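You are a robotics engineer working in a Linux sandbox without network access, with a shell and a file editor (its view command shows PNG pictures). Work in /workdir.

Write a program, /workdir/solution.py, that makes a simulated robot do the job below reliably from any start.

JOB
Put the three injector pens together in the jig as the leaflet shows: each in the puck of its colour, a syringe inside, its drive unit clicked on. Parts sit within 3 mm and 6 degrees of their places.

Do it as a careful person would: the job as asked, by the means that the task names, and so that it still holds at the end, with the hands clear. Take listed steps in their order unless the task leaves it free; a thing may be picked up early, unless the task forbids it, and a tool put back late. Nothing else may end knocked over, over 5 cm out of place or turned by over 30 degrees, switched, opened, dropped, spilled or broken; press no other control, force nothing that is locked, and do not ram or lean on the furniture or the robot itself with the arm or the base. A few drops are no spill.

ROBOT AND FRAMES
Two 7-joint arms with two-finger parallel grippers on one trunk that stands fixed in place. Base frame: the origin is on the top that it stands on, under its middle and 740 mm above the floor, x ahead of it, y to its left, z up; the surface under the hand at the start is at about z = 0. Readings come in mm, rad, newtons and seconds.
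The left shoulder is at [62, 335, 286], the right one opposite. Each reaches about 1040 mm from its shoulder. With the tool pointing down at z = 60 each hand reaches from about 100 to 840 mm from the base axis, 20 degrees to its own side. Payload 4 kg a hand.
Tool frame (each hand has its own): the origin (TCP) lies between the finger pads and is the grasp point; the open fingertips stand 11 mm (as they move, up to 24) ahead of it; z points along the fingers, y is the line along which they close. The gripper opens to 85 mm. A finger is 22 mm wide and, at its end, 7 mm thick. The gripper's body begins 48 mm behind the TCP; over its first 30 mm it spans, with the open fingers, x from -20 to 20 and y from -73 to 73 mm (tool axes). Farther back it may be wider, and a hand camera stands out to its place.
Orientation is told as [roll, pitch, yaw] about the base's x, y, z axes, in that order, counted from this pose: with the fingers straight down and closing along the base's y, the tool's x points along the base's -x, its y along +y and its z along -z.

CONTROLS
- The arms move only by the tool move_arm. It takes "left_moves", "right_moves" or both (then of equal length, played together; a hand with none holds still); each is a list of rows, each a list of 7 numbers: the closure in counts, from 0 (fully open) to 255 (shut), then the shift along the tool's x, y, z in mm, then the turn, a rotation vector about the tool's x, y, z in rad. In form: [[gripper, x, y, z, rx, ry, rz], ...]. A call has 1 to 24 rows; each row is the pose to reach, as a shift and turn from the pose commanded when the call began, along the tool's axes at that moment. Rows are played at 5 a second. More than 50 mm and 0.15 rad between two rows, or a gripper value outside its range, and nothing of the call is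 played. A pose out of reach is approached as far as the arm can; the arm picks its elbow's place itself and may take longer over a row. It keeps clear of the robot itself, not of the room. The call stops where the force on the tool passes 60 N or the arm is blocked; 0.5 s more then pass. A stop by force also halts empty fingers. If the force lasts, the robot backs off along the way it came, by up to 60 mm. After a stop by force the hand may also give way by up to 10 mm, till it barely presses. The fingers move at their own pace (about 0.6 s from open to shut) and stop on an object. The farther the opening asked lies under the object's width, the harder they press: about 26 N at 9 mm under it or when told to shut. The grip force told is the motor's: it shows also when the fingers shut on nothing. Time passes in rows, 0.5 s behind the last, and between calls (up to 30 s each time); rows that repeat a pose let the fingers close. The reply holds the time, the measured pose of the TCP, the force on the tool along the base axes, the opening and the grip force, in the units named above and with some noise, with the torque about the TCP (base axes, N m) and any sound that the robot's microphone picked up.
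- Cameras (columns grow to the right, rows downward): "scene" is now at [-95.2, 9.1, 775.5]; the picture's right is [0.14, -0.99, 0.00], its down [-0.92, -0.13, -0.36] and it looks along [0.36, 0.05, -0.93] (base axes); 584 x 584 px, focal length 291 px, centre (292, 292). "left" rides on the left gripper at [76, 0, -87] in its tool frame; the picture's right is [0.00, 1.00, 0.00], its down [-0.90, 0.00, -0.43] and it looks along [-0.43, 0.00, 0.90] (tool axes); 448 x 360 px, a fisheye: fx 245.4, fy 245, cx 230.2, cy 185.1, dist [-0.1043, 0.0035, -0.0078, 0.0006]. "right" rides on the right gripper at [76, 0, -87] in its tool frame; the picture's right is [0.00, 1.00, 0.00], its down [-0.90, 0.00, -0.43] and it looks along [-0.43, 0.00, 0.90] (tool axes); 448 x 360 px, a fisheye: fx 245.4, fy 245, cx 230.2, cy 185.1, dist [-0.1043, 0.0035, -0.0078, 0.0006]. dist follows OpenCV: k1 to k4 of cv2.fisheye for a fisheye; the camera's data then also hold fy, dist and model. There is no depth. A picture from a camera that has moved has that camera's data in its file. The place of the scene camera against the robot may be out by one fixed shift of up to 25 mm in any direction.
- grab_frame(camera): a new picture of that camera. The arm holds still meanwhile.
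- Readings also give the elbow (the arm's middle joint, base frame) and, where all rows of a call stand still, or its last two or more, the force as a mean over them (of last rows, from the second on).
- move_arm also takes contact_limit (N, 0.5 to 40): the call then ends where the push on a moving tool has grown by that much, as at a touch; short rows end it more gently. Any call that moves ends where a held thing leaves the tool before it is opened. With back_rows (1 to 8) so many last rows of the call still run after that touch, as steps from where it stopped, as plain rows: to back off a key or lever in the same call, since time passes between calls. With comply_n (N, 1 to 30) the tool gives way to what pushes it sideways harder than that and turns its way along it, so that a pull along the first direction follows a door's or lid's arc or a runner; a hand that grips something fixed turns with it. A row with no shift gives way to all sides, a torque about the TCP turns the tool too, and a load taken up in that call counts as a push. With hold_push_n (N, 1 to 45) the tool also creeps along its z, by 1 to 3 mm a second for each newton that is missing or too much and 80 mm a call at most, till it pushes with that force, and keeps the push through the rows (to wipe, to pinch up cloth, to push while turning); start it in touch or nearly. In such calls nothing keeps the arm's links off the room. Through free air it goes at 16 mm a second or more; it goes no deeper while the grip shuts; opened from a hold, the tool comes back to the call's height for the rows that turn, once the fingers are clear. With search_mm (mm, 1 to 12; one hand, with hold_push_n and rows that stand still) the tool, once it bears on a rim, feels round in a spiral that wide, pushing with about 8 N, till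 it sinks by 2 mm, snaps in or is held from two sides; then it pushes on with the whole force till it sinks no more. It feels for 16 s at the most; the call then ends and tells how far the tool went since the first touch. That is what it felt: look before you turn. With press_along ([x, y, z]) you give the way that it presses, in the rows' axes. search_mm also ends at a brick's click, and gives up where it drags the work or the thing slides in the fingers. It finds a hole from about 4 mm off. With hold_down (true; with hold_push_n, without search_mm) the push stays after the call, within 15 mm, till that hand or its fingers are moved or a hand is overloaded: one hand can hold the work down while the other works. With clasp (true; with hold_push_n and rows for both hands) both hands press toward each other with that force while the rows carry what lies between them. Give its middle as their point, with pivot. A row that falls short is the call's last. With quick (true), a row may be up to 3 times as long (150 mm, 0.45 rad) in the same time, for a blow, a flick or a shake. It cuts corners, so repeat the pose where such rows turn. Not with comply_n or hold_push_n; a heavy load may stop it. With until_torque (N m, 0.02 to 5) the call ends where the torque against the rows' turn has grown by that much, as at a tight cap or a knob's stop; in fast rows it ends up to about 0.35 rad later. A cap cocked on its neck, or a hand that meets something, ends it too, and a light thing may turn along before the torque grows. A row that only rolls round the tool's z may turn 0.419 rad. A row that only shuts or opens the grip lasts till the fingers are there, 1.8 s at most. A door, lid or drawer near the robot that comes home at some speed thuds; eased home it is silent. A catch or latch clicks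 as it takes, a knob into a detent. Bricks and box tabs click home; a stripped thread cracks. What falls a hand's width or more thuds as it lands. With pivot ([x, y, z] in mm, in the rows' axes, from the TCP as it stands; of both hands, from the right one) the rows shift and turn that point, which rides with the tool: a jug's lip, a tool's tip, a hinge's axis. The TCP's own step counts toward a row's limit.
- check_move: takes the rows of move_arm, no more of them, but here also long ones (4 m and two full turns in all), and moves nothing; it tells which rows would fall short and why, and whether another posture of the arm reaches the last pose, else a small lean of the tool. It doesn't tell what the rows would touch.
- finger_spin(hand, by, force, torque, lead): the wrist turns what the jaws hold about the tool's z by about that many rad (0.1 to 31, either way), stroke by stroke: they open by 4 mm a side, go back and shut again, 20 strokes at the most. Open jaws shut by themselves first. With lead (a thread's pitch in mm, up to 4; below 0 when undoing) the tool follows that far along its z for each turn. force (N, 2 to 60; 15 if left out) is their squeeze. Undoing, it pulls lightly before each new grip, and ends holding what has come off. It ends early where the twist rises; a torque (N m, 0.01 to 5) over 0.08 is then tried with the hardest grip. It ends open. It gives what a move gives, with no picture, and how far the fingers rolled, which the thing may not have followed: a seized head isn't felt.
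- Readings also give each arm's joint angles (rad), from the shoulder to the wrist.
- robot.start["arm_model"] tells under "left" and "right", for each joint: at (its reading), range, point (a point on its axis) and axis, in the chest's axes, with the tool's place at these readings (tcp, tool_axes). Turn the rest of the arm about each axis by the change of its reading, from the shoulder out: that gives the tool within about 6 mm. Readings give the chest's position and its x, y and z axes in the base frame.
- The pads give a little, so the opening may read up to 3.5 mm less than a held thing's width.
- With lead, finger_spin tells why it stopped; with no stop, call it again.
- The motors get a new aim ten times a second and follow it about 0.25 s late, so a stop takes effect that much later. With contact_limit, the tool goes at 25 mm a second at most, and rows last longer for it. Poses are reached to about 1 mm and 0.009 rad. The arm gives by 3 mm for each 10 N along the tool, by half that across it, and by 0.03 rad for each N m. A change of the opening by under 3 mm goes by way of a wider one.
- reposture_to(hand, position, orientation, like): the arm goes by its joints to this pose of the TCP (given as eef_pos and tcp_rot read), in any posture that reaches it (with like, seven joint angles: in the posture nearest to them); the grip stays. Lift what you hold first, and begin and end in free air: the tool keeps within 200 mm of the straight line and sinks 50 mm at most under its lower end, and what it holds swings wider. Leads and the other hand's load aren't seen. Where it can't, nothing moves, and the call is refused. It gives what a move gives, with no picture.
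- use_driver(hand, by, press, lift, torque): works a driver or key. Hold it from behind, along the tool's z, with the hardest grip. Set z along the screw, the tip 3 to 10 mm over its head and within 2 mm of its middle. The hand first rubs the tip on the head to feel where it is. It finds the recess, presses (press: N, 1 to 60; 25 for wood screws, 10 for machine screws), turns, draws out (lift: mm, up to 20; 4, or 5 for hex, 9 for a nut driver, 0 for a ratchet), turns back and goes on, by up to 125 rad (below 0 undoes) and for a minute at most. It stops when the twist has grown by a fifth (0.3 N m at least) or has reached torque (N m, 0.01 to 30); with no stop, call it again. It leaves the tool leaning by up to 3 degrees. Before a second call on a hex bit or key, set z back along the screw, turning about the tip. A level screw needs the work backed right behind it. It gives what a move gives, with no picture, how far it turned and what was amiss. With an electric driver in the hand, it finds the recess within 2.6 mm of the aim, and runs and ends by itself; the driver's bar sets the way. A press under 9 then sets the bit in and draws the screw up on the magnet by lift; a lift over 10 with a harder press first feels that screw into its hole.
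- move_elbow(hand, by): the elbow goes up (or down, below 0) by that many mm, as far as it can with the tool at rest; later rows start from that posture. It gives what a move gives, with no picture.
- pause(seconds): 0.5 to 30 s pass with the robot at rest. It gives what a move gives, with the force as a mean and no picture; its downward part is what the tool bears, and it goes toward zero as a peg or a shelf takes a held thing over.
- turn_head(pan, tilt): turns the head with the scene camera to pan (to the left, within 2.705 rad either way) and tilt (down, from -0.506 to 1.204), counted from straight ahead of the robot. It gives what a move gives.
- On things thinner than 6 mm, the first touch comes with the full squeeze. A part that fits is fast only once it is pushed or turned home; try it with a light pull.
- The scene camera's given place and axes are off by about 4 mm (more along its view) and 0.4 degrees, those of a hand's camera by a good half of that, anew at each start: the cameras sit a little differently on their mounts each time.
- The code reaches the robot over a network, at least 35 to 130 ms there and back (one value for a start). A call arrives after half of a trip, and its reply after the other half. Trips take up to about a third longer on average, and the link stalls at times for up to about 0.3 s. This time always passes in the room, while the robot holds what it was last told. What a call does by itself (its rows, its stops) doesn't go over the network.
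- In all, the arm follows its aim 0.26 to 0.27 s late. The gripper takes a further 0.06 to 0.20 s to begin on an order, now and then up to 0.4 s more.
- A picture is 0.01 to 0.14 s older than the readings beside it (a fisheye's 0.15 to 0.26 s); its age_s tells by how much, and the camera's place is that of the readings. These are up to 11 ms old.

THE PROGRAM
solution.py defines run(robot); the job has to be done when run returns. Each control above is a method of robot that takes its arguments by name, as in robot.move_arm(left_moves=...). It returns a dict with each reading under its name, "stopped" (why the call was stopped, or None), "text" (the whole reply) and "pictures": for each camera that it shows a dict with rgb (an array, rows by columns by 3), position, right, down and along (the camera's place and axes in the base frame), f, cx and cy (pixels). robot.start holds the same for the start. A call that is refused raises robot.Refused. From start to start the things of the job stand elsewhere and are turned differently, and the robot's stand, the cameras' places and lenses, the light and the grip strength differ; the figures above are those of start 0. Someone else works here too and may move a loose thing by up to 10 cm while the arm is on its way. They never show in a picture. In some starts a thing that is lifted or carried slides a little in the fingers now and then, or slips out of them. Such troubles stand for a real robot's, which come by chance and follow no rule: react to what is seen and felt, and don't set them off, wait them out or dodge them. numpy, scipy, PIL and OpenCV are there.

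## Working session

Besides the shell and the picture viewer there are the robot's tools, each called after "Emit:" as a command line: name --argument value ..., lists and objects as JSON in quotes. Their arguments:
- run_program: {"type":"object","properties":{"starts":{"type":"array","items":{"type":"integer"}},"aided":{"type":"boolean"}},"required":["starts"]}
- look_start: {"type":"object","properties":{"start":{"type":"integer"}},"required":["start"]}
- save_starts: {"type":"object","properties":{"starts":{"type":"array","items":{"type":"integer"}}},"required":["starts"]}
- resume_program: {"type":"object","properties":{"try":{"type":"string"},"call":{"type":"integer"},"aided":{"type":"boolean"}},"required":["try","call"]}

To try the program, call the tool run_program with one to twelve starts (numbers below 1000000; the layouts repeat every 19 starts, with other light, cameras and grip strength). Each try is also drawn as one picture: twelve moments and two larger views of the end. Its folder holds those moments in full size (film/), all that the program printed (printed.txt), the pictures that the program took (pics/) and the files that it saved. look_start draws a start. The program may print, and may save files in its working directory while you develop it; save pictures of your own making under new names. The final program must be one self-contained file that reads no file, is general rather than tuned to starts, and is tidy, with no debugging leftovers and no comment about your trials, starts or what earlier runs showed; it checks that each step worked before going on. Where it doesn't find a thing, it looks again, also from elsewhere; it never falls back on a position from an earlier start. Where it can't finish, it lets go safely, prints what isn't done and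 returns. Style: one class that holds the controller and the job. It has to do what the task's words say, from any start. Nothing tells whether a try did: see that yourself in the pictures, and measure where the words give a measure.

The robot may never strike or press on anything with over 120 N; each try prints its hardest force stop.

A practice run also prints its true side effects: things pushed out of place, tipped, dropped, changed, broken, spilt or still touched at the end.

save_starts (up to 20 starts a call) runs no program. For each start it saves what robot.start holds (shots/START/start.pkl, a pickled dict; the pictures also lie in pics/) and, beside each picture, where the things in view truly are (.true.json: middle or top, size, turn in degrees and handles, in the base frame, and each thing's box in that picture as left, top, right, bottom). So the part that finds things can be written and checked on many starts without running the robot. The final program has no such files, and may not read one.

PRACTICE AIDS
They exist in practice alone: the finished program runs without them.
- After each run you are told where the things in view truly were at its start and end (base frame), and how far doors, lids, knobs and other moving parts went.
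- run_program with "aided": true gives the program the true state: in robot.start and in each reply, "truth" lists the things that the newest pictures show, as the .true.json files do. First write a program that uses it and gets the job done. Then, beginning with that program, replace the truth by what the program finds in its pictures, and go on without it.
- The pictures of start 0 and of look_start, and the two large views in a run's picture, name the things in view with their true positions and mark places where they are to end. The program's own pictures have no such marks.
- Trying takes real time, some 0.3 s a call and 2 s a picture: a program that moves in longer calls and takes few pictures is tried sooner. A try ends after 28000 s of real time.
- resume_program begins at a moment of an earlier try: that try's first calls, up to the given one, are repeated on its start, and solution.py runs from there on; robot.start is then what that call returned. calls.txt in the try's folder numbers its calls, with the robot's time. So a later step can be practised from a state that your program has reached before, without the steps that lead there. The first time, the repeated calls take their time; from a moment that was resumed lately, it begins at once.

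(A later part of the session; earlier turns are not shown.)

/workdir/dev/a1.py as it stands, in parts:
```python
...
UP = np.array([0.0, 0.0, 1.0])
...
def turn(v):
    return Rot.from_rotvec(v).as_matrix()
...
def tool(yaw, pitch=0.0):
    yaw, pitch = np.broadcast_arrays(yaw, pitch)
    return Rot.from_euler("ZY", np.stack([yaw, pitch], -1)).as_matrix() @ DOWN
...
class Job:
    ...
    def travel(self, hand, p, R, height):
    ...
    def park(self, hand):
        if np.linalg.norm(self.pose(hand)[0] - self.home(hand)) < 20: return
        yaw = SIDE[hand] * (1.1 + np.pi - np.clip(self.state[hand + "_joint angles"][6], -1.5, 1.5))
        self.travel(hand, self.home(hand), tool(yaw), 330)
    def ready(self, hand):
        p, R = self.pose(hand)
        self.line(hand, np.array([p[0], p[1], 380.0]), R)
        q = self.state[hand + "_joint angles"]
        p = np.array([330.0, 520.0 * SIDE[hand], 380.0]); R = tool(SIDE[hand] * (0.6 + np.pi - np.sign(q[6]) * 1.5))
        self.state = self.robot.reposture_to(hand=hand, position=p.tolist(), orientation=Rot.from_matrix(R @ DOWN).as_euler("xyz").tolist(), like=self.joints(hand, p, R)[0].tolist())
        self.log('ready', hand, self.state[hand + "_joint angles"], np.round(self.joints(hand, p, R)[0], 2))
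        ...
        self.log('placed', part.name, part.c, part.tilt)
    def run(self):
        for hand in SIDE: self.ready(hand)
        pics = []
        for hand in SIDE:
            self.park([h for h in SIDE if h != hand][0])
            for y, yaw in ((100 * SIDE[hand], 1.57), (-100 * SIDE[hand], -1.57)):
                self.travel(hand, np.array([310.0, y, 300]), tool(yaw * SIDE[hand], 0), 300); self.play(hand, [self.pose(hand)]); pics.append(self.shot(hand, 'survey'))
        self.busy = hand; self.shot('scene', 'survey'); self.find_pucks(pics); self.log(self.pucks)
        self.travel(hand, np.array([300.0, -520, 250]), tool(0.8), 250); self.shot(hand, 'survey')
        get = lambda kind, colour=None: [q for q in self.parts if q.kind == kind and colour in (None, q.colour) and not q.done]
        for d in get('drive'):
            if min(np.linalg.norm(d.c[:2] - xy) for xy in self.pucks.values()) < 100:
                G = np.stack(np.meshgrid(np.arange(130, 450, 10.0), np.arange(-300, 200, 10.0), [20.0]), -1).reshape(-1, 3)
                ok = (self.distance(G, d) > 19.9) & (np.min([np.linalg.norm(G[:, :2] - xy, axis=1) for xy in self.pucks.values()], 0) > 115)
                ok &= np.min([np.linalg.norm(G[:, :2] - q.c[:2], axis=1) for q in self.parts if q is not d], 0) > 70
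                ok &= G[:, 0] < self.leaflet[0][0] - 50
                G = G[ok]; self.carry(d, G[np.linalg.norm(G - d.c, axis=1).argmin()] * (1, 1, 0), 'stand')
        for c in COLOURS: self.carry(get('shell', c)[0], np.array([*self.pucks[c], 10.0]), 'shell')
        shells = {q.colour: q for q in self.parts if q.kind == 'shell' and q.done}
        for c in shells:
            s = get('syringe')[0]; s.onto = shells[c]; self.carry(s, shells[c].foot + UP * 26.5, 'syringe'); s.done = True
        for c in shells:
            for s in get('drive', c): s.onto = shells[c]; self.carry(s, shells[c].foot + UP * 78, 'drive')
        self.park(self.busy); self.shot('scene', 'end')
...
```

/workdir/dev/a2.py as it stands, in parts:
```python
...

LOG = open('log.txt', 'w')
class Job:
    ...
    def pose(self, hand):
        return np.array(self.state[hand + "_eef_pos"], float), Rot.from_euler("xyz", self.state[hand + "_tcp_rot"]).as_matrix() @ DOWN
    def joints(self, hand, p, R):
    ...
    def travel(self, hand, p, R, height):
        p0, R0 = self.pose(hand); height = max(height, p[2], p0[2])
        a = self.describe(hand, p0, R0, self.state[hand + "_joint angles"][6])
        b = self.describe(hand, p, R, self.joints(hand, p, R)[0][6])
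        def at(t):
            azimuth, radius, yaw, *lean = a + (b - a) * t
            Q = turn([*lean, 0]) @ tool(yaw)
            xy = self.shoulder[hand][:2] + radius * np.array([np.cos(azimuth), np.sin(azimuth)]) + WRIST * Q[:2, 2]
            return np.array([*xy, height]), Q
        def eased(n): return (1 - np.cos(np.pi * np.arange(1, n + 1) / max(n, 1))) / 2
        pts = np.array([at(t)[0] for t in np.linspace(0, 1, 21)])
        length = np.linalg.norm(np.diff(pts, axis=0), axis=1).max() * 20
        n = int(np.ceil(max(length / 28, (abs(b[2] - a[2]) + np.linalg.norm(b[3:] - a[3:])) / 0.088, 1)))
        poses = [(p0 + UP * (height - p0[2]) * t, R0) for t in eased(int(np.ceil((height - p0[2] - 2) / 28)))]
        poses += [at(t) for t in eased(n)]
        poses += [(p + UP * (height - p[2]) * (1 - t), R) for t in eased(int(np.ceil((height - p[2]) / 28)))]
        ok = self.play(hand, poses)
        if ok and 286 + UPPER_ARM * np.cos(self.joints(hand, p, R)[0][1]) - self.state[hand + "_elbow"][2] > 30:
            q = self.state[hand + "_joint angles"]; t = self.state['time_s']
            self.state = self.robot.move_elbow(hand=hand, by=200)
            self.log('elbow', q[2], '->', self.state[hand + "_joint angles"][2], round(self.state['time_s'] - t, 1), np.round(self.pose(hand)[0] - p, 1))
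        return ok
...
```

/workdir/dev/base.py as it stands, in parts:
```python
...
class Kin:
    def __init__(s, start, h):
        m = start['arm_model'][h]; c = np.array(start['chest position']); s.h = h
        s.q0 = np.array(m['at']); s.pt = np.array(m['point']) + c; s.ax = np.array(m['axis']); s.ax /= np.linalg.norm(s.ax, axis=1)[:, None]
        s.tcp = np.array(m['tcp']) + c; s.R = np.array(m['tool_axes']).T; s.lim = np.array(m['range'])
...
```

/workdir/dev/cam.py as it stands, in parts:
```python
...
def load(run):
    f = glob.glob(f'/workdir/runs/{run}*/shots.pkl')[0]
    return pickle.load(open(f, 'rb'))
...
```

Emit:
run_program --starts '[1,2,3,4,5,7]' --aided true

```text
start 1: the program crashed; ended at 333 s after 211 calls; force stops 0; side effects: none; picture: runs/015_start1/film.png
truly, at the start (base frame, mm): orange pen shell middle [315.0, 181.0, 57.0], turned 118.0 degrees; filled pen syringe middle [344.0, 276.0, 52.0], turned 118.0 degrees; teal pen shell middle [253.0, 148.0, 57.0], turned 118.0 degrees; filled pen syringe middle [282.0, 243.0, 52.0], turned 118.0 degrees; purple pen shell middle [377.0, 214.0, 57.0], turned 118.0 degrees; filled pen syringe middle [220.0, 210.0, 52.0], turned 118.0 degrees; orange drive unit middle [484.0, -145.0, 37.0], turned -103.0 degrees; teal drive unit middle [375.0, -91.0, 47.0], turned 9.0 degrees; purple drive unit middle [303.0, -204.0, 37.0], turned -112.0 degrees; shell board middle [298.0, 212.0, 24.0], turned -62.0 degrees; drive unit board middle [400.0, -280.0, 12.0], turned -90.0 degrees; leaflet middle [627.0, -55.0, 133.0], turned -88.0 degrees
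truly, at the end (base frame, mm): orange pen shell middle [370.0, 35.0, 55.0], turned 107.0 degrees; filled pen syringe middle [371.0, 35.0, 62.0], turned 89.0 degrees; teal pen shell middle [370.0, -50.0, 55.0], turned 85.0 degrees; filled pen syringe middle [282.0, 243.0, 52.0], turned 118.0 degrees; purple pen shell middle [370.0, -135.0, 55.0], turned 78.0 degrees; filled pen syringe middle [220.0, 210.0, 52.0], turned 118.0 degrees; orange drive unit middle [484.0, -145.0, 37.0], turned -103.0 degrees; teal drive unit middle [259.0, -90.0, 37.0], turned 19.0 degrees; purple drive unit middle [290.0, -219.0, 37.0], turned -111.0 degrees; shell board middle [298.0, 212.0, 24.0], turned -62.0 degrees; test vial middle [340.0, 753.0, 39.0], turned 90.0 degrees; test vial middle [405.0, 753.0, 39.0], turned 90.0 degrees; test vial middle [340.0, 815.0, 39.0], turned 90.0 degrees; test vial middle [470.0, 753.0, 39.0], turned 90.0 degrees; test vial middle [405.0, 815.0, 39.0], turned 90.0 degrees; test vial middle [470.0, 815.0, 39.0], turned 90.0 degrees
Traceback (most recent call last):
  File "solution.py", line 355, in run
    try: j.run()
         ~~~~~^^
  File "solution.py", line 349, in run
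    s = get('syringe')[0]; s.onto = shells[c]; self.carry(s, shells[c].foot + UP * 26.5, 'syringe'); s.done = True
                                               ~~~~~~~~~~^^^^^^^^^^^^^^^^^^^^^^^^^^^^^^^^^^^^^^^^^^
  File "solution.py", line 274, in carry
    if attempt == 0 and part.kind != 'x': self.travel(hand, g.p + UP * 110, g.R, 210); self.play(hand, [self.pose(hand)]); self.shot(hand, 'high ' + part.name)
                                          ~~~~~~~~~~~^^^^^^^^^^^^^^^^^^^^^^^^^^^^^^^^
  File "solution.py", line 160, in travel
    ok = self.play(hand, poses)
  File "solution.py", line 119, in play
    self.state = self.robot.move_arm(**{hand + "_moves": rows}, **options)
                 ~~~~~~~~~~~~~~~~~~~^^^^^^^^^^^^^^^^^^^^^^^^^^^^^^^^^^^^^^
Refused: row 1 steps farther than a row can; nothing moved

start 2: the program ran to its end; ended at 555 s after 379 calls; force stops 0; side effects: none; picture: runs/015_start2/film.png
truly, at the start (base frame, mm): orange pen shell middle [307.0, 147.0, 57.0], turned 59.0 degrees; filled pen syringe middle [403.0, 172.0, 52.0], turned 59.0 degrees; teal pen shell middle [246.0, 183.0, 57.0], turned 59.0 degrees; filled pen syringe middle [342.0, 208.0, 52.0], turned 59.0 degrees; purple pen shell middle [367.0, 112.0, 57.0], turned 59.0 degrees; filled pen syringe middle [282.0, 243.0, 52.0], turned 59.0 degrees; orange drive unit middle [228.0, -122.0, 37.0], turned 8.0 degrees; teal drive unit middle [405.0, -147.0, 37.0], turned -5.0 degrees; purple drive unit middle [388.0, -232.0, 37.0], turned -154.0 degrees; leaflet middle [575.0, -108.0, 133.0], turned -89.0 degrees; shell board middle [324.0, 177.0, 24.0], turned -121.0 degrees; drive unit board middle [350.0, -330.0, 12.0], turned -90.0 degrees
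truly, at the end (base frame, mm): orange pen shell middle [320.0, -15.0, 55.0], turned 63.0 degrees; teal pen shell middle [320.0, -100.0, 55.0], turned 28.0 degrees; purple pen shell middle [320.0, -185.0, 55.0], turned 31.0 degrees; filled pen syringe middle [321.0, -185.0, 62.0], turned 16.0 degrees; orange drive unit middle [320.0, -15.0, 125.0], turned 19.0 degrees; teal drive unit middle [320.0, -100.0, 125.0], turned -6.0 degrees; purple drive unit middle [320.0, -185.0, 125.0], turned -145.0 degrees; test vial middle [290.0, 703.0, 39.0], turned 90.0 degrees; test vial middle [355.0, 703.0, 39.0], turned 90.0 degrees; test vial middle [290.0, 765.0, 39.0], turned 90.0 degrees; test vial middle [355.0, 765.0, 39.0], turned 90.0 degrees; test vial middle [420.0, 765.0, 39.0], turned 90.0 degrees; spacer sleeve middle [255.0, -895.0, 35.0], turned 90.0 degrees; spacer sleeve middle [310.0, -895.0, 35.0], turned 90.0 degrees; drive unit board middle [350.0, -330.0, 12.0], turned -90.0 degrees; spacer sleeve middle [255.0, -955.0, 35.0], turned 90.0 degrees

start 3: the program ran to its end; ended at 460 s after 306 calls; force stops 0; side effects: none; picture: runs/015_start3/film.png
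truly, at the start (base frame, mm): orange pen shell middle [299.0, 253.0, 57.0], turned 81.0 degrees; filled pen syringe middle [379.0, 311.0, 52.0], turned 81.0 degrees; teal pen shell middle [230.0, 263.0, 57.0], turned 81.0 degrees; filled pen syringe middle [310.0, 322.0, 52.0], turned 81.0 degrees; purple pen shell middle [369.0, 242.0, 57.0], turned 81.0 degrees; filled pen syringe middle [241.0, 332.0, 52.0], turned 81.0 degrees; orange drive unit middle [417.0, -321.0, 10.0], turned -160.0 degrees; teal drive unit middle [337.0, 55.0, 47.0], turned 22.0 degrees; purple drive unit middle [242.0, 84.0, 37.0], turned -74.0 degrees; leaflet middle [580.0, -36.0, 133.0], turned -90.0 degrees; shell board middle [305.0, 287.0, 24.0], turned -99.0 degrees; drive unit board middle [309.0, -237.0, 12.0], turned -93.0 degrees
truly, at the end (base frame, mm): orange pen shell middle [320.0, 85.0, 55.0], turned 83.0 degrees; filled pen syringe middle [319.0, 85.0, 62.0], turned 45.0 degrees; teal pen shell middle [320.0, 0.0, 55.0], turned 65.0 degrees; filled pen syringe middle [320.0, 0.0, 62.0], turned 35.0 degrees; purple pen shell middle [320.0, -85.0, 55.0], turned 39.0 degrees; filled pen syringe middle [320.0, -85.0, 62.0], turned 84.0 degrees; orange drive unit middle [417.0, -321.0, 10.0], turned -160.0 degrees; teal drive unit middle [320.0, 0.0, 125.0], turned 22.0 degrees; purple drive unit middle [320.0, -85.0, 125.0], turned -104.0 degrees; spacer sleeve middle [255.0, -795.0, 35.0], turned 90.0 degrees; test vial middle [290.0, 803.0, 39.0], turned 90.0 degrees; spacer sleeve middle [310.0, -795.0, 35.0], turned 90.0 degrees; test vial middle [355.0, 803.0, 39.0], turned 90.0 degrees; spacer sleeve middle [255.0, -855.0, 35.0], turned 90.0 degrees; spacer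 sleeve middle [310.0, -855.0, 35.0], turned 90.0 degrees; spacer board middle [200.0, -825.0, 16.0], turned -90.0 degrees

start 4: the program ran to its end; ended at 579 s after 379 calls; force stops 0; side effects: none; picture: runs/015_start4/film.png
truly, at the start (base frame, mm): orange pen shell middle [260.0, 183.0, 57.0], turned 117.0 degrees; filled pen syringe middle [290.0, 277.0, 52.0], turned 117.0 degrees; teal pen shell middle [198.0, 151.0, 57.0], turned 117.0 degrees; filled pen syringe middle [228.0, 245.0, 52.0], turned 117.0 degrees; purple pen shell middle [322.0, 215.0, 57.0], turned 117.0 degrees; filled pen syringe middle [166.0, 213.0, 52.0], turned 117.0 degrees; orange drive unit middle [308.0, -49.0, 47.0], turned -44.0 degrees; teal drive unit middle [239.0, 26.0, 37.0], turned 97.0 degrees; purple drive unit middle [271.0, -239.0, 49.0], turned -125.0 degrees; leaflet middle [485.0, 138.0, 133.0], turned -90.0 degrees; shell board middle [244.0, 214.0, 24.0], turned -63.0 degrees; drive unit board middle [238.0, -254.0, 12.0], turned -119.0 degrees
truly, at the end (base frame, mm): orange pen shell middle [320.0, 85.0, 55.0], turned 107.0 degrees; filled pen syringe middle [291.0, 277.0, 52.0], turned 118.0 degrees; teal pen shell middle [320.0, 0.0, 55.0], turned 97.0 degrees; purple pen shell middle [320.0, -85.0, 55.0], turned 95.0 degrees; orange drive unit middle [320.0, 85.0, 125.0], turned -34.0 degrees; teal drive unit middle [320.0, 0.0, 125.0], turned 77.0 degrees; purple drive unit middle [320.0, -85.0, 125.0], turned -115.0 degrees; spacer sleeve middle [255.0, -795.0, 35.0], turned 90.0 degrees; spacer sleeve middle [310.0, -795.0, 35.0], turned 90.0 degrees; test vial middle [290.0, 803.0, 39.0], turned 90.0 degrees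; test vial middle [355.0, 803.0, 39.0], turned 90.0 degrees; spacer sleeve middle [255.0, -855.0, 35.0], turned 90.0 degrees; spacer sleeve middle [310.0, -855.0, 35.0], turned 90.0 degrees; spacer board middle [200.0, -825.0, 16.0], turned -90.0 degrees; test vial middle [290.0, 865.0, 39.0], turned 90.0 degrees; test vial middle [420.0, 803.0, 39.0], turned 90.0 degrees

start 5: the program ran to its end; ended at 418 s after 287 calls; force stops 0; side effects: none; picture: runs/015_start5/film.png
truly, at the start (base frame, mm): orange pen shell middle [237.0, 208.0, 57.0], turned 97.0 degrees; filled pen syringe middle [299.0, 285.0, 52.0], turned 97.0 degrees; teal pen shell middle [168.0, 200.0, 57.0], turned 97.0 degrees; filled pen syringe middle [229.0, 277.0, 52.0], turned 97.0 degrees; purple pen shell middle [307.0, 216.0, 57.0], turned 97.0 degrees; filled pen syringe middle [159.0, 269.0, 52.0], turned 97.0 degrees; orange drive unit middle [303.0, -180.0, 49.0], turned -132.0 degrees; teal drive unit middle [307.0, -96.0, 37.0], turned -50.0 degrees; purple drive unit middle [350.0, -4.0, 37.0], turned -180.0 degrees; leaflet middle [484.0, 0.0, 133.0], turned -90.0 degrees; drive unit board middle [219.0, -196.0, 12.0], turned -90.0 degrees; shell board middle [233.0, 243.0, 24.0], turned -83.0 degrees
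truly, at the end (base frame, mm): orange pen shell middle [220.0, 85.0, 55.0], turned 99.0 degrees; filled pen syringe middle [221.0, 85.0, 62.0], turned 97.0 degrees; teal pen shell middle [220.0, 0.0, 55.0], turned 83.0 degrees; filled pen syringe middle [220.0, 1.0, 62.0], turned 76.0 degrees; purple pen shell middle [220.0, -85.0, 55.0], turned 82.0 degrees; filled pen syringe middle [220.0, -85.0, 62.0], turned 71.0 degrees; orange drive unit middle [220.0, 85.0, 125.0], turned -92.0 degrees; teal drive unit middle [220.0, 0.0, 125.0], turned -11.0 degrees; purple drive unit middle [220.0, -85.0, 125.0], turned -170.0 degrees; test vial middle [255.0, 803.0, 39.0], turned 90.0 degrees; test vial middle [190.0, 803.0, 39.0], turned 90.0 degrees; test vial middle [320.0, 803.0, 39.0], turned 90.0 degrees; spacer sleeve middle [210.0, -795.0, 35.0], turned 90.0 degrees; test vial middle [255.0, 865.0, 39.0], turned 90.0 degrees; test vial middle [190.0, 865.0, 39.0], turned 90.0 degrees; spacer sleeve middle [155.0, -795.0, 35.0], turned 90.0 degrees

start 7: the program ran to its end; ended at 489 s after 295 calls; force stops 0; side effects: none; picture: runs/015_start7/film.png
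truly, at the start (base frame, mm): orange pen shell middle [284.0, 234.0, 57.0], turned 112.0 degrees; filled pen syringe middle [322.0, 326.0, 52.0], turned 112.0 degrees; teal pen shell middle [219.0, 208.0, 57.0], turned 112.0 degrees; filled pen syringe middle [257.0, 299.0, 52.0], turned 112.0 degrees; purple pen shell middle [348.0, 261.0, 57.0], turned 112.0 degrees; filled pen syringe middle [192.0, 272.0, 52.0], turned 112.0 degrees; orange drive unit middle [426.0, -234.0, 49.0], turned 175.0 degrees; teal drive unit middle [497.0, 150.0, 37.0], turned 24.0 degrees; purple drive unit middle [317.0, -115.0, 16.0], turned -152.0 degrees; shell board middle [270.0, 267.0, 24.0], turned -68.0 degrees; drive unit board middle [376.0, -196.0, 12.0], turned -96.0 degrees; leaflet middle [626.0, 64.0, 133.0], turned -90.0 degrees
truly, at the end (base frame, mm): orange pen shell middle [370.0, 135.0, 55.0], turned 101.0 degrees; teal pen shell middle [370.0, 50.0, 55.0], turned 91.0 degrees; purple pen shell middle [370.0, -35.0, 55.0], turned 87.0 degrees; filled pen syringe middle [486.0, 0.0, 6.0], turned 96.0 degrees; orange drive unit middle [370.0, 135.0, 125.0], turned -145.0 degrees; teal drive unit middle [370.0, 50.0, 125.0], turned 4.0 degrees; purple drive unit middle [317.0, -115.0, 16.0], turned -152.0 degrees; spacer sleeve middle [305.0, -745.0, 35.0], turned 90.0 degrees; spacer sleeve middle [360.0, -745.0, 35.0], turned 90.0 degrees; spacer sleeve middle [305.0, -805.0, 35.0], turned 90.0 degrees; spacer sleeve middle [360.0, -805.0, 35.0], turned 90.0 degrees; spacer board middle [250.0, -775.0, 16.0], turned -90.0 degrees; test vial middle [405.0, 853.0, 39.0], turned 90.0 degrees; test vial middle [470.0, 853.0, 39.0], turned 90.0 degrees
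```

```bash
cd /workdir; for d in runs/015*; do echo $d; grep -E 'MOVED|LOST|SLID|>>|hook|lying|searched \[|elbow' $d/log.txt | grep -v 'heard: snap' | cut -c1-170; grep -c snap $d/log.txt; done
```

```text
runs/015_start1
  26.4 elbow -1.843 -> -2.728 2.5 [ 0.5 -0.4  2.3]
  46.1 elbow -2.292 -> -2.892 1.9 [-0.3 -1.5  0.1]
  53.6 elbow -2.227 -> -2.848 2.0 [ 0.8 -0.3  0. ]
  62.5    >> left hand out of reach, approached as far as the arm can: row 8 (row 8: joint 1 at its end (1 is at the shoulder); short by 9.0 mm and 0.017 rad)
  63.4 elbow -1.501 -> -1.545 0.9 [ 95.2 -46.3   0.6]
  75.9 elbow -1.716 -> -2.443 2.2 [ 0.2 -1.2  0.5]
 129.1    >> right hand out of reach, approached as far as the arm can: row 6 (row 6: joint 1 at its end (1 is at the shoulder); short by 10.0 mm and 0.035 rad)
 130.0 elbow -1.564 -> -1.566 0.9 [55.2 42.1  0. ]
 140.0    >> left hand out of reach, approached as far as the arm can: row 16 (row 16: the arm would meet the other arm; short by 9.0 mm and 0.017 rad)
 142.4    >> left hand out of reach, approached as far as the arm can: row 1 (row 1: the arm would meet the other arm; short by 16.0 mm and 0.035 rad)
 158.4 elbow -2.262 -> -2.85 1.9 [-0.8 -1.4 -0.1]
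 190.1    >> the left tool went since the first touch: [-1.6, 2.9, -24.2]
 190.1    >> stopped in row 3 (left hand): it sank and bears again, or is held from two sides; the commanded pose is now the measured one
 190.1 searched [-1.   2.7  0. ]
 200.5    >> left hand out of reach, approached as far as the arm can: row 6 (row 6: joint 1 at its end (1 is at the shoulder); short by 20.0 mm and 0.035 rad)
 201.5 elbow -1.485 -> -1.573 1.0 [ 79.9 -45.2   1.4]
 215.3 elbow -2.253 -> -2.861 2.1 [1.3 0.  0.7]
 242.9    >> the right tool went since the first touch: [-2.4, -0.1, 0.2]
 242.9    >> stopped in row 3 (right hand): it sank and bears again, or is held from two sides; the commanded pose is now the measured one
 242.9 searched [-3.2  0.2  0.3]
 252.8    >> right hand out of reach, approached as far as the arm can: row 5 (row 5: joint 1 at its end (1 is at the shoulder); short by 10.0 mm and 0.035 rad)
 253.7 elbow -1.574 -> -1.576 0.9 [76.3 42.3  2.7]
 262.3 elbow -1.925 -> -2.461 1.8 [-1.3 -0.7  2.6]
 284.9    >> the left tool went since the first touch: [-0.7, 1.2, -22.4]
 284.9    >> stopped in row 3 (left hand): it sank and bears again, or is held from two sides; the commanded pose is now the measured one
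 284.9 searched [-0.2  1.8 -0.3]
 322.9    >> left hand out of reach, approached as far as the arm can: row 4 (row 4: joint 1 at its end (1 is at the shoulder); short by 16.0 mm and 0.035 rad)
 323.9 elbow -1.487 -> -1.574 1.0 [ 76.  -44.1   3.3]
 333.1    >> right hand out of reach, approached as far as the arm can: row 16 (row 16: the arm would meet the other arm; short by 20.0 mm and 0.035 rad)
0
runs/015_start2
  26.1 elbow -1.894 -> -2.587 2.2 [-3.3 -1.1 -0.8]
  46.2 elbow -2.26 -> -2.813 1.9 [ 3.  -0.9 -0.1]
  53.6 elbow -2.204 -> -2.772 1.9 [-0.6  0.8  0.4]
  63.1    >> left hand out of reach, approached as far as the arm can: row 11 (row 11: joint 1 at its end (1 is at the shoulder); short by 21.0 mm and 0.052 rad)
  64.2 elbow -1.459 -> -1.592 1.1 [ 98.3 -46.1  -1.1]
  77.5 elbow -1.765 -> -2.712 2.6 [ 1.2  1.9 -0.2]
 109.7    >> right hand out of reach, approached as far as the arm can: row 3 (row 3: joint 1 at its end (1 is at the shoulder); short by 14.0 mm and 0.035 rad)
 110.8 elbow -1.48 -> -1.571 1.1 [66.3 42.9  4.7]
 122.4 elbow -2.239 -> -2.911 2.1 [ 0.7 -0.9 -1.1]
 177.2    >> left hand out of reach, approached as far as the arm can: row 7 (row 7: joint 1 at its end (1 is at the shoulder); short by 27.0 mm and 0.052 rad)
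 178.3 elbow -1.438 -> -1.595 1.1 [ 82.  -45.2   5.4]
 186.9 elbow -1.984 -> -2.438 1.8 [-2.1  2.7 -0.8]
 249.6    >> the right tool went since the first touch: [-1.0, 0.0, 0.0]
 249.6 searched [-1.7 -0.9  0. ]
 279.8    >> the right tool went since the first touch: [-0.3, -2.1, -23.8]
 279.8    >> stopped in row 3 (right hand): it sank and bears again, or is held from two sides; the commanded pose is now the measured one
 279.8 searched [-0.2 -1.6  0.7]
 308.5    >> the right tool went since the first touch: [-0.9, -0.9, -14.5]
 308.5    >> stopped in row 3 (right hand): it sank and bears again, or is held from two sides; the commanded pose is now the measured one
 308.5 searched [-0.7 -1.8  1.9]
 407.2    >> right hand out of reach, approached as far as the arm can: row 2 (row 2: joint 1 at its end (1 is at the shoulder); short by 12.0 mm and 0.052 rad)
 408.1 elbow -1.529 -> -1.564 0.9 [50.3 40.9  2.8]
 420.1 elbow -2.211 -> -2.82 2.1 [2.8 0.1 2. ]
 439.2 SLID [-0.2 -0.2 11.5]
 453.4 hook [ 3.9  2.8 -3.7] 0 [-2.7 -1.2 -3.1] 0 [-3.  -1.1 -3.2] 0 [  0.2   0.5 -10.6] 1
 488.9 hook [ 3.2 -0.7 -3.5] 0 [-1.8 -0.  -3.1] 0 [-4.   1.  -3.2] 0 [  0.6  -0.6 -10.9] 1
 505.6    >> left hand out of reach, approached as far as the arm can: row 12 (row 12: joint 1 at its end (1 is at the shoulder); short by 19.0 mm and 0.035 rad)
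 506.4 elbow -1.552 -> -1.55 0.8 [ 91.6 -45.4   3.5]
 514.8 elbow -1.979 -> -2.691 2.2 [ 0.1 -0.8 -0.5]
 540.1 hook [ 4.2  0.7 -3.4] 0 [-2.7 -1.3 -3.2] 0 [-3.6  0.7 -3. ] 0 [  0.7   0.1 -11.1] 1
 553.3    >> right hand out of reach, approached as far as the arm can: row 2 (row 2: joint 1 at its end (1 is at the shoulder); short by 12.0 mm and 0.052 rad)
 554.4 elbow -1.459 -> -1.557 1.1 [51.4 41.1  0.5]
3
runs/015_start3
  37.1 elbow -1.04 -> -0.227 2.3 [ 2.1  1.6 -1.8]
  85.2 elbow -1.267 -> -0.209 2.8 [1.7 1.  0.2]
 184.7    >> the right tool went since the first touch: [-0.5, -1.2, -0.8]
 184.7 searched [-1.  -1.  -1.4]
 212.8    >> the right tool went since the first touch: [-2.7, 0.0, -23.8]
 212.8    >> stopped in row 3 (right hand): it sank and bears again, or is held from two sides; the commanded pose is now the measured one
 212.8 searched [-2.   0.4  0.5]
 354.6 lying orange drive unit
 410.1 hook [ 3.1 -0.6 -3.8] 0 [-2.6 -1.  -4. ] 0 [-4.4 -0.1 -4.1] 0 [  1.1   0.6 -10.3] 1
 446.7 hook [ 3.   0.4 -3.6] 0 [-2.7 -0.3 -3.6] 0 [-5.  -0.2 -2.5] 0 [  1.    0.5 -10.8] 1
2
runs/015_start4
  28.2 elbow -1.883 -> -3.018 3.1 [ 0.6 -0.4  2.2]
  48.9 elbow -2.236 -> -2.663 1.7 [ 0.6  0.5 -0.3]
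  56.3 elbow -2.155 -> -2.651 1.8 [-0.7 -0.1  1.6]
  65.1    >> left hand out of reach, approached as far as the arm can: row 5 (row 5: joint 1 at its end (1 is at the shoulder); short by 17.0 mm and 0.035 rad)
  66.1 elbow -1.518 -> -1.55 1.0 [ 79.6 -45.2   0.3]
  79.4 elbow -1.728 -> -2.508 2.4 [ 0.   0.2 -1.1]
  95.2 elbow -2.203 -> -2.681 1.8 [-1.  -2.9 -1.7]
 182.5    >> the right tool went since the first touch: [0.1, -0.8, -20.3]
 182.5    >> stopped in row 3 (right hand): it sank and bears again, or is held from two sides; the commanded pose is now the measured one
 182.5 searched [-0.9 -1.5 -0.4]
 215.1    >> the right tool went since the first touch: [-1.4, -2.0, 0.2]
 215.1    >> stopped in row 3 (right hand): it sank and bears again, or is held from two sides; the commanded pose is now the measured one
 215.1 searched [-2.  -3.  -0.4]
 245.7    >> the right tool went since the first touch: [-3.3, -1.8, -24.0]
 245.7    >> stopped in row 3 (right hand): it sank and bears again, or is held from two sides; the commanded pose is now the measured one
 245.7 searched [-2.8 -2.6  0.9]
 252.5    >> right hand out of reach, approached as far as the arm can: row 15 (row 15: the arm would meet the other arm; short by 17.0 mm and 0.035 rad)
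 254.3    >> right hand out of reach, approached as far as the arm can: row 1 (row 1: the arm would meet the other arm; short by 17.0 mm and 0.035 rad)
 255.2    >> right hand out of reach, approached as far as the arm can: row 1 (row 1: the arm would meet the other arm; short by 23.0 mm and 0.017 rad)
 256.0    >> right hand out of reach, approached as far as the arm can: row 1 (row 1: the arm would meet the other arm; short by 23.0 mm and 0.017 rad)
 256.8    >> right hand out of reach, approached as far as the arm can: row 1 (row 1: the arm would meet the other arm; short by 22.0 mm and 0.017 rad)
 257.8    >> right hand out of reach, approached as far as the arm can: row 1 (row 1: the arm would meet the other arm; short by 12.0 mm and 0.0 rad)
 258.7    >> right hand out of reach, approached as far as the arm can: row 1 (row 1: the arm would meet the other arm; short by 30.0 mm and 0.017 rad)
 259.5    >> right hand out of reach, approached as far as the arm can: row 1 (row 1: the arm would meet the other arm; short by 31.0 mm and 0.017 rad)
 260.4    >> right hand out of reach, approached as far as the arm can: row 1 (row 1: the arm would meet the other arm; short by 28.0 mm and 0.017 rad)
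 262.9    >> right hand out of reach, approached as far as the arm can: row 1 (row 1: the arm would meet the other arm; short by 7.0 mm and 0.0 rad)
 266.1 LOST filled pen syringe [291. 277.  52.] 0
 277.1    >> right hand out of reach, approached as far as the arm can: row 11 (row 11: joint 1 at its end (1 is at the shoulder); short by 20.0 mm and 0.07 rad)
 278.1 elbow -1.569 -> -1.569 1.0 [85.4 47.2  1.2]
 293.1 elbow -1.012 -> -1.028 2.8 [ 0.5 -0.1 -0.2]
 313.0 elbow -0.831 -> -0.574 2.7 [0.8 0.2 0. ]
 320.8 elbow -0.822 -> -0.613 3.1 [-1.3  0.4  0.7]
 325.8 LOST filled pen syringe [291. 277.  52.] 0
 466.3 hook [ 6.2 -0.8 -3.9] 0 [-3.5  2.3 -3.4] 0 [-2.2 -0.5 -4.7] 0 [ -0.6   0.9 -10.8] 0
 504.1 hook [ 3.8  0.5 -3.8] 0 [-3.1  0.7 -2.8] 0 [-3.4 -0.5 -3.9] 0 [  0.2  -0.2 -10.1] 1
 562.0 hook [ 4.   0.8 -4. ] 0 [-2.2 -1.9 -5.4] 0 [-3.   2.7 -2.3] 0 [  0.3  -0.  -10.4] 1
3
runs/015_start5
  37.0 elbow -1.244 -> -0.485 2.4 [ 2.2 -0.1 -0.4]
  75.8 elbow -1.726 -> -2.524 2.4 [ 0.2  0.2 -0.2]
 110.9 elbow -2.299 -> -2.719 1.7 [ 0.5  0.2 -0.3]
 161.8    >> the right tool went since the first touch: [-2.7, -3.4, -25.4]
 161.8    >> stopped in row 3 (right hand): it sank and bears again, or is held from two sides; the commanded pose is now the measured one
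 161.8 searched [-3.3 -3.7 -0.9]
 188.1    >> the right tool went since the first touch: [-2.5, -2.9, -24.5]
 188.1    >> stopped in row 3 (right hand): it sank and bears again, or is held from two sides; the commanded pose is now the measured one
 188.1 searched [-3.2 -2.9 -0.2]
 218.9    >> the right tool went since the first touch: [-1.2, -3.4, -24.4]
 218.9    >> stopped in row 3 (right hand): it sank and bears again, or is held from two sides; the commanded pose is now the measured one
 218.9 searched [-1.1 -3.8  0.1]
 280.1 elbow -2.11 -> -2.738 2.1 [ 0.9  0.3 -0.1]
 289.6    >> right hand out of reach, approached as far as the arm can: row 1 (row 1: the arm would meet the other arm; short by 12.0 mm and 0.0 rad)
 291.3 elbow -2.608 -> -3.037 1.7 [-61.  354.5 -32. ]
 332.1 hook [ 4.8 -0.4 -3.9] 0 [-2.8  0.3 -2.8] 0 [-3.8  1.2 -2.6] 0 [ -0.3  -0.4 -10.4] 1
 346.6 elbow -2.173 -> -2.587 1.6 [-0.4  1.6 -1.1]
 371.4 hook [ 4.9 -0.  -3.7] 0 [-4.2  0.6 -3.2] 0 [-1.7  0.5 -4.4] 0 [ -0.8   0.2 -10.4] 1
 403.8 hook [ 4.  -1.  -3.5] 0 [-2.3  0.4 -4.1] 0 [-3.3 -0.2 -3.7] 0 [  0.5   1.  -11.3] 0
 417.4    >> right hand out of reach, approached as far as the arm can: row 4 (row 4: joint 1 at its end (1 is at the shoulder); short by 11.0 mm and 0.035 rad)
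 418.3 elbow -1.574 -> -1.576 0.9 [57.3 42.8  1. ]
3
runs/015_start7
  23.1 elbow -1.11 -> -0.995 1.8 [-2.1  2.2  3.2]
  29.0 elbow -0.946 -> -0.384 2.0 [ 2.  -1.7 -1.4]
  74.1 elbow -1.883 -> -2.377 1.8 [-3.1 -0.6  0.9]
  89.9 elbow -2.189 -> -2.758 1.9 [ 1.1  2.5 -0.1]
 101.8 lying purple drive unit
 113.7 elbow -1.714 -> -2.62 2.5 [ 0.2  0.4 -0.7]
 154.4    >> the right tool went since the first touch: [-2.0, -1.0, -23.8]
 154.4    >> stopped in row 3 (right hand): it sank and bears again, or is held from two sides; the commanded pose is now the measured one
 154.4 searched [-1.4 -1.1  0.9]
 190.9    >> right hand out of reach, approached as far as the arm can: row 10 (row 10: joint 1 at its end (1 is at the shoulder); short by 16.0 mm and 0.052 rad)
 191.8 elbow -1.508 -> -1.555 0.9 [98.7 45.2  0.9]
 236.4    >> the left tool went since the first touch: [0.1, 1.6, -0.6]
 236.4 searched [-0.3 -0.2  0. ]
 316.4 elbow -2.262 -> -2.735 2.3 [-0.2  0.6  1.5]
 354.2    >> the right tool went since the first touch: [0.0, 0.7, -1.1]
 354.2 searched [ 0.5  3.1 62.4]
 356.7    >> heard: thud
 389.8 hook [ 2.8 -0.  -3.4] 0 [-2.3 -0.1 -2.9] 0 [-2.3 -0.6 -2.5] 0 [ -0.7   0.5 -10.7] 1
 405.6    >> right hand out of reach, approached as far as the arm can: row 14 (row 14: joint 1 at its end (1 is at the shoulder); short by 21.0 mm and 0.07 rad)
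 406.6 elbow -1.534 -> -1.566 1.0 [102.2  43.7   2.4]
 443.6 hook [ 5.1 -0.8 -3.4] 0 [-2.6  0.8 -4.4] 0 [-3.8  0.1 -2.9] 0 [ -0.6  -1.  -10.9] 1
 450.1 lying purple drive unit
 468.2 elbow -1.323 -> -2.292 2.8 [ 0.9 -0.1 -0.5]
 488.4    >> right hand out of reach, approached as far as the arm can: row 3 (row 3: joint 1 at its end (1 is at the shoulder); short by 11.0 mm and 0.035 rad)
 489.3 elbow -1.548 -> -1.55 0.9 [64.4 42.9  2.3]
2
```

```bash
cd /workdir; grep -h -E 'syringe|down' runs/015_start7/log.txt | tail -22 | cut -c1-150; grep -h 'over filled' runs/015*/log.txt | cut -c28-; cd dev; cat > /tmp/q.py <<'E'
from cam import *
exec(open('a2.py').read().replace("LOG = open('log.txt', 'w')",""))
class R: start={}
j=Job(R)
for run in ('011','015_start3'):
    out=[]
    for s in load(run):
        h=s['hand']
        if h=='scene' or not s['tag'].startswith(('survey','calib','high','over','hover')): continue
        j.state=s; q=j.joints(h,*j.pose(h))[0]; a=s[h+'_joint angles']
        out.append(f"{h[0]}{s['tag'][:2]} {q[1]:.2f}/{a[2]:.2f}")
    print(run,' | '.join(out))
print(load('011')[0].keys())
import pickle
print(pickle.load(open('../shots/0/start.pkl','rb'))['arm_model']['left'])
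E
PYTHONPATH=. python /tmp/q.py
```

```text
 218.4 down 13.6 [-0.6 -1.4 13.6]
 239.5 plan filled pen syringe [321. 326.  52.] left 1.0 [  0. 250. 220.  37.  49.]
 251.8 shut filled pen syringe in hand [-0.1 -0.2 50.1] tilt 0 gap 14.1 39.3
 254.1 lifted filled pen syringe in hand [ 0.3  0.5 50. ] tilt 1 gap 14.1 39.3
 257.9 over filled pen syringe in hand [ 1.2 -0.  49.8] tilt 1 gap 14.1 39.6
 262.3 down 0.7 [0.9 0.5 0.7]
 264.7 placed filled pen syringe [370. 135.  62.] 0
 264.7 plan filled pen syringe [256. 299.  52.] left 1.6 [-15. 170. 140.  39.  48.]
 276.9 shut filled pen syringe in hand [10.1 -0.1 49.4] tilt 0 gap 14.4 40.0
 278.9 lifted filled pen syringe in hand [10.8  0.1 48.6] tilt 0 gap 14.4 39.9
 284.7 over filled pen syringe in hand [10.1 -0.2 49.1] tilt 0 gap 14.4 39.7
 289.1 down -1.2 [ 0.6 -0.4 -1.2]
 291.7 placed filled pen syringe [370.  50.  62.] 0
 291.7 plan filled pen syringe [192. 273.  52.] right 1.0 [  0.  30. 350.  18.  48.]
 325.8 shut filled pen syringe in hand [ 0.5  0.4 50.2] tilt 1 gap 14.1 40.0
 327.9 lifted filled pen syringe in hand [-0.1  0.6 50.4] tilt 1 gap 14.1 40.0
 335.6 over filled pen syringe in hand [ 0.3  0.7 50.1] tilt 1 gap 14.1 40.0
 337.0 down 63.5 [-0.1  2.6 63.5]
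 354.2 searched filled pen syringe in hand [ 2.9  1.3 49.2] tilt 4 gap 14.1 39.7
 357.9 placed filled pen syringe [486.   0.   6.] 88
 389.8 down 1.2 [ 0.3 -0.8  1.2]
 443.6 down 1.2 [-1.  -1.1  1.2]
nge in hand [-0.5 -0.5 50.7] tilt 1 gap 14.5 25.6
nge in hand [ 1.4  0.2 50.8] tilt 0 gap 14.5 31.9
nge in hand [-1.  -0.5 52. ] tilt 0 gap 14.0 31.8
nge in hand [ 1.4  0.2 50.2] tilt 0 gap 14.3 32.0
nge in hand [ 0.2  0.3 50.5] tilt 0 gap 14.4 32.7
nge in hand [ 9.8 -0.5 48.3] tilt 1 gap 14.0 32.8
nge in hand [-10.1   0.1  49.5] tilt 1 gap 13.7 32.6
nge in hand [ 30.1 194.  142.2] tilt 0 gap 0.0 25.7
nge in hand [ 0.6 -0.4 49.1] tilt 0 gap 14.4 32.7
nge in hand [-0.5 -1.5 51. ] tilt 0 gap 14.5 32.7
nge in hand [-10.1   0.4  48.6] tilt 1 gap 14.7 23.2
nge in hand [ 0.1  0.4 49.5] tilt 1 gap 14.2 22.5
nge in hand [ 1.  -0.7 50.9] tilt 0 gap 14.5 22.3
nge in hand [ 1.2 -0.  49.8] tilt 1 gap 14.1 39.6
nge in hand [10.1 -0.2 49.1] tilt 0 gap 14.4 39.7
nge in hand [ 0.3  0.7 50.1] tilt 1 gap 14.1 40.0Traceback (most recent call last):
  File "/tmp/q.py", line 1, in <module>
    from cam import *
  File "/workdir/dev/cam.py", line 1, in <module>
    import numpy as np, cv2, pickle, glob
ModuleNotFoundError: No module named 'cv2'
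```

```bash
cd /workdir/dev; cp /tmp/q.py q.py; python q.py
```

```text
011 lsu 0.09/-0.58 | lsu 0.46/-0.09 | rsu 0.10/-0.56 | rsu 0.46/-0.08 | rsu 0.07/0.53 | lho 0.57/-0.34 | lov 0.60/-0.34 | lho 0.42/-0.23 | lov 0.49/-0.27 | rho 0.73/-0.08 | rov 0.53/-0.04 | rho 0.69/-0.08 | rov 0.41/0.02 | rho 0.79/0.00 | rov 0.32/0.11 | rho 0.82/0.01 | rov 0.28/0.10 | rho 0.86/0.07 | rov 0.23/0.19 | lho 0.53/-0.30 | lov 0.30/-0.18 | lho 0.40/-0.29 | lov 0.44/-0.20
015_start3 lsu -0.32/0.14 | lsu -0.10/-0.68 | lsu 0.38/-0.78 | lca 0.48/-0.23 | lca 0.41/-0.59 | lca 0.49/-0.20 | lca 0.41/0.18 | rsu -0.24/0.13 | rsu -0.22/-0.69 | rsu 0.23/-1.09 | rca 0.47/-0.21 | rca 0.40/0.11 | rca 0.49/-0.27 | rca 0.40/-0.67 | rhi 0.51/-0.55 | rho 0.59/-0.51 | rov 0.76/-0.43 | rhi 0.47/-0.56 | rho 0.56/-0.52 | rov 0.60/-0.48 | rhi 0.87/-0.50 | rho 0.91/-0.49 | rov 0.65/-0.46 | rhi 0.84/-0.46 | rho 0.88/-0.44 | rov 0.53/-0.36 | lhi 0.19/0.34 | lho 0.31/0.31 | lov 0.65/0.02 | lhi 0.14/0.38 | lho 0.25/0.36 | lov 0.25/0.03 | lhi 0.16/0.36 | lho 0.27/0.35 | lov 0.54/-0.04 | rhi 0.80/-0.30 | rho 0.84/-0.29 | rov 0.16/-0.51 | rhi 0.62/-0.50 | rho 0.70/-0.45 | rov 0.41/-0.57 | rhi 0.44/-0.59 | rho 0.53/-0.53 | rov 0.29/-0.45
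dict_keys(['stopped', 'text', 'time_s', 'left_eef_pos', 'left_tcp_rot', 'left_force', 'left_mean force', 'left_ft_torque', 'left_finger_gap', 'left_finger_force', 'left_joint angles', 'left_elbow', 'right_eef_pos', 'right_tcp_rot', 'right_force', 'right_mean force', 'right_ft_torque', 'right_finger_gap', 'right_finger_force', 'right_joint angles', 'right_elbow', "left joints allow a turn about the tool's z of", 'chest position', 'chest axes', 'head pan, tilt', 'truth', 'pictures', 'taken', 'tag', 'hand'])
{'at': [0.29531, 0.44052, 0.83078, 1.37235, -0.32201, 1.46695, -2.62166], 'range': [[-3.05433, 3.05433], [-2.19911, 2.19911], [-3.05433, 3.05433], [0.03491, 2.53073], [-3.05433, 3.05433], [-2.04204, 2.04204], [-3.05433, 3.05433]], 'point': [[60.0, 330.0, -128.3], [61.6, 335.1, 0.0], [149.3, 315.1, 190.3], [237.9, 283.7, 378.6], [420.7, 381.3, 355.0], [512.2, 433.5, 344.0], [512.3, 433.3, 176.6]], 'axis': [[0.0, 0.0, -1.0], [0.2911, 0.9567, 0.0], [0.408, -0.1241, 0.9045], [-0.4428, 0.8395, 0.3149], [0.8632, 0.4941, -0.1036], [-0.4968, 0.8679, 0.0001], [0.0, 0.0001, -1.0]], 'slides': [False, False, False, False, False, False, False], 'tcp': [512.3, 433.4, 34.5], 'tool_axes': [[-1.0, 0.0001, 0.0], [0.0001, 1.0, 0.0001], [0.0, 0.0001, -1.0]]}
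```

```bash
cd /workdir/dev; sed -n 1,60p base.py; head -c 1500 ../runs/014*/calls.txt
```

```text
import numpy as np, time, pickle
from scipy.spatial.transform import Rotation as Rot
DOWN = np.diag([-1.0, 1.0, -1.0])
def rpy(r, p, y): return Rot.from_euler('xyz', [r, p, y]).as_matrix() @ DOWN
SH = {'left': np.array([60., 330]), 'right': np.array([60., -330])}
class Kin:
    def __init__(s, start, h):
        m = start['arm_model'][h]; c = np.array(start['chest position']); s.h = h
        s.q0 = np.array(m['at']); s.pt = np.array(m['point']) + c; s.ax = np.array(m['axis']); s.ax /= np.linalg.norm(s.ax, axis=1)[:, None]
        s.tcp = np.array(m['tcp']) + c; s.R = np.array(m['tool_axes']).T; s.lim = np.array(m['range'])
    def fk(s, q):
        R = np.eye(3); t = np.zeros(3); P = []; A = []
        for i in range(7):
            P.append(R @ s.pt[i] + t); A.append(R @ s.ax[i])
            Ri = Rot.from_rotvec(s.ax[i] * (q[i] - s.q0[i])).as_matrix()
            t = t + R @ (s.pt[i] - Ri @ s.pt[i]); R = R @ Ri
        return R @ s.tcp + t, R @ s.R, np.array(P), np.array(A)
    def ik(s, p, R):
        sg = 1 if s.h == 'right' else -1
        w = p - 310 * R[:, 2]; az = np.arctan2(*(w[:2] - SH[s.h])[::-1]); yaw = np.arctan2(-R[1, 0], -R[0, 0])
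        q = np.array([sg * az, .5, 0, 1.5, 0, 1.1, sg * ((yaw - az) % (2 * np.pi) - np.pi)])
        for _ in range(40):
            t, Q, P, A = s.fk(q)
            e = np.r_[p - t, 300 * Rot.from_matrix(R @ Q.T).as_rotvec()]
            J = np.vstack([np.cross(A, t - P).T, 300 * A.T]); J[:, 2] = 0
            dq = J.T @ np.linalg.solve(J @ J.T + 25 * np.eye(6), e); q += dq / max(1, np.abs(dq).max() / .4)
            if np.abs(e).max() < .1: break
        return q, np.abs(e).max()
class B:
    def __init__(s, robot):
        s.r = robot; s.last = robot.start; s.grip = {'left': 0, 'right': 0}; s.n = 0; s.shots = []
        s.kin = {h: Kin(robot.start, h) for h in SH} if 'arm_model' in robot.start else None
    def pose(s, h):
        return np.array(s.last[h + '_eef_pos'], float), rpy(*s.last[h + '_tcp_rot'])
    def go(s, h, p, R=None, grip=None, step=40, rstep=0.14, hold=0, **kw):
        p = np.array(p, float)
        if grip is not None: s.grip[h] = grip
        for _ in range(4):
            p0, R0 = s.pose(h)
            if R is None: R = R0
            d = R0.T @ (p - p0); w = Rot.from_matrix(R0.T @ R).as_rotvec()
            n = int(max(1, np.ceil(np.linalg.norm(d) / step), np.ceil(np.linalg.norm(w) / rstep)))
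            rows = [[s.grip[h], *(d * (i + 1) / n), *(w * (i + 1) / n)] for i in range(min(n, 24 - hold))]
            rows += [rows[-1]] * hold
            s.rows(h, rows, **kw)
            if s.last['stopped'] or n <= 24 - hold: return s.last
    def rows(s, h, rows, **kw):
        s.last = s.r.move_arm(**{h + '_moves': [[float(v) for v in r] for r in rows]}, **kw)
        s.extra()
    def rel(s, h, d, n=1, hold=0, grip=None, w=(0, 0, 0), **kw):
        if grip is not None: s.grip[h] = grip
        rows = [[s.grip[h], *(np.array(d) * (i + 1) / n), *(np.array(w) * (i + 1) / n)] for i in range(n)]
        s.rows(h, rows + [rows[-1]] * hold, **kw)
    def extra(s):
        for l in s.last['text'].split('\n'):
            if not any(l.startswith(k) for k in ('time_s', 'left_', 'right_', 'chest', 'head pan')) and 'joints allow' not in l: print('   >>', l)
    def fine(s, h, p, R, n=2, verbose=False, **kw):
        s.go(h, p, R, hold=1, **kw)
        for i in range(n):
            if verbose: s.err(h, p, R)
1 1.0 s move_arm
2 5.1 s reposture_to
3 6.3 s move_arm
4 10.6 s reposture_to
5 12.9 s move_arm
6 13.0 s grab_frame
7 18.4 s move_arm
8 23.2 s move_arm
9 23.2 s grab_frame
10 28.8 s move_arm
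11 29.7 s move_arm
12 35.9 s move_arm
13 42.0 s move_arm
14 44.6 s move_arm
15 44.6 s grab_frame
16 46.4 s move_arm
17 47.4 s move_arm
18 48.3 s move_arm
19 49.3 s move_arm
20 49.4 s grab_frame
21 50.7 s move_arm
22 50.8 s grab_frame
23 52.5 s move_arm
24 55.7 s move_arm
25 56.7 s move_arm
26 57.7 s move_arm
27 57.7 s grab_frame
28 60.3 s move_arm
29 61.5 s move_arm
30 62.6 s move_arm
31 62.7 s grab_frame
32 69.0 s move_arm
33 73.6 s move_arm
34 78.8 s move_arm
35 78.8 s grab_frame
36 80.6 s move_arm
37 81.6 s move_arm
38 81.6 s grab_frame
39 82.8 s move_arm
40 82.8 s grab_frame
41 84.6 s move_arm
42 88.0 s move_arm
43 89.0 s move_arm
44 89.9 s move_arm
45 90.9 s move_arm
46 91.0 s grab_frame
47 95.3 s move_arm
48 96.6 s move_arm
49 97.8 s move_arm
50 97.8 s grab_frame
51 100.8 s move_arm
52 101.7 s move_arm
53 101.8 s grab_frame
54 103.5 s move_arm
55 104.5 s move_arm
56 105.5 s move_arm
57 106.5 s move_arm
58 106.5 s grab_frame
59 107.9 s move_arm
60 107.9 s grab_frame
61 109.7 s move_arm
62 113.2 s move_arm
63 114.2 s move_arm
64 115.2 s move_arm
65 116.2 s move_arm
66 116.2 s grab_frame
67 117.2 s move_arm
68 118.5 s move_arm
69 119.3 s move_arm
70 120.9 s move_arm
71 121.9 s move_arm
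72 123.3 s move_arm
73 124.9 s move_arm
74 125.0 s grab_frame
75 126.7 s move_arm
76 127.7 s move_arm
```

```bash
cd /workdir/dev; python - <<'E'
s=open('a1.py').read()
a=s.index("    def run(self):")
s=s[:a]+'''    def run(self):
        hand = 'right'; self.ready('left'); self.ready(hand); self.park('left')
        rng = np.random.default_rng(0)
        for P, yaw in (([330., -30, 170], 3.5), ([250., 90, 170], 3.0)):
          P = np.array(P); R = tool(yaw); self.travel(hand, P, R, 250)
          for alpha, step, kw in ((1, 3, dict(contact_limit=3)), (0, 3, dict(contact_limit=3)), (0.3, 3, dict(contact_limit=3)), (0.3, 1, dict(contact_limit=3)), (0.3, 9, {})):
            cp, cR = self.pose(hand); E = []
            for k in range(28):
                p = P + UP * (9 * (k % 2)) + (np.r_[rng.uniform(-2, 2, 2), 0] if k % 2 else p * (1, 1, 0) - P * (1, 1, 0)) if k else P
                p0, R0 = self.pose(hand)
                cp = cp + alpha * (p0 - cp); cR = turn(alpha * Rot.from_matrix(R0 @ cR.T).as_rotvec()) @ cR
                n = 2 if k % 2 else int(9 / step); w = Rot.from_matrix(cR.T @ R).as_rotvec(); d = cR.T @ (p - cp)
                rows = [[255, *map(float, d * t), *map(float, w * t)] for t in list(np.arange(1, n + 1) / n) + [1] * (k % 2)]
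                self.state = self.robot.move_arm(**{hand + '_moves': rows}, **({} if k % 2 else kw)); cp, cR = p, R
                p0, R0 = self.pose(hand); e = p0 - p; E.append([*e, *(p0 + R0[:, 2] * 65 - p - R[:, 2] * 65)[:2]])
            E = np.array(E)[2:]
            print(alpha, step, 'down mean', np.round(E[::2].mean(0), 2), 'sd', np.round(E[::2].std(0), 2), 'up', np.round(E[1::2].mean(0), 2), np.round(E[1::2].std(0), 2), np.round(np.abs(E).max(), 1))
def run(robot):
    Job(robot).run()
'''
open('e9.py','w').write(s)
E
cat cam.py e9.py > ../solution.py
```

```text
(no output)
```

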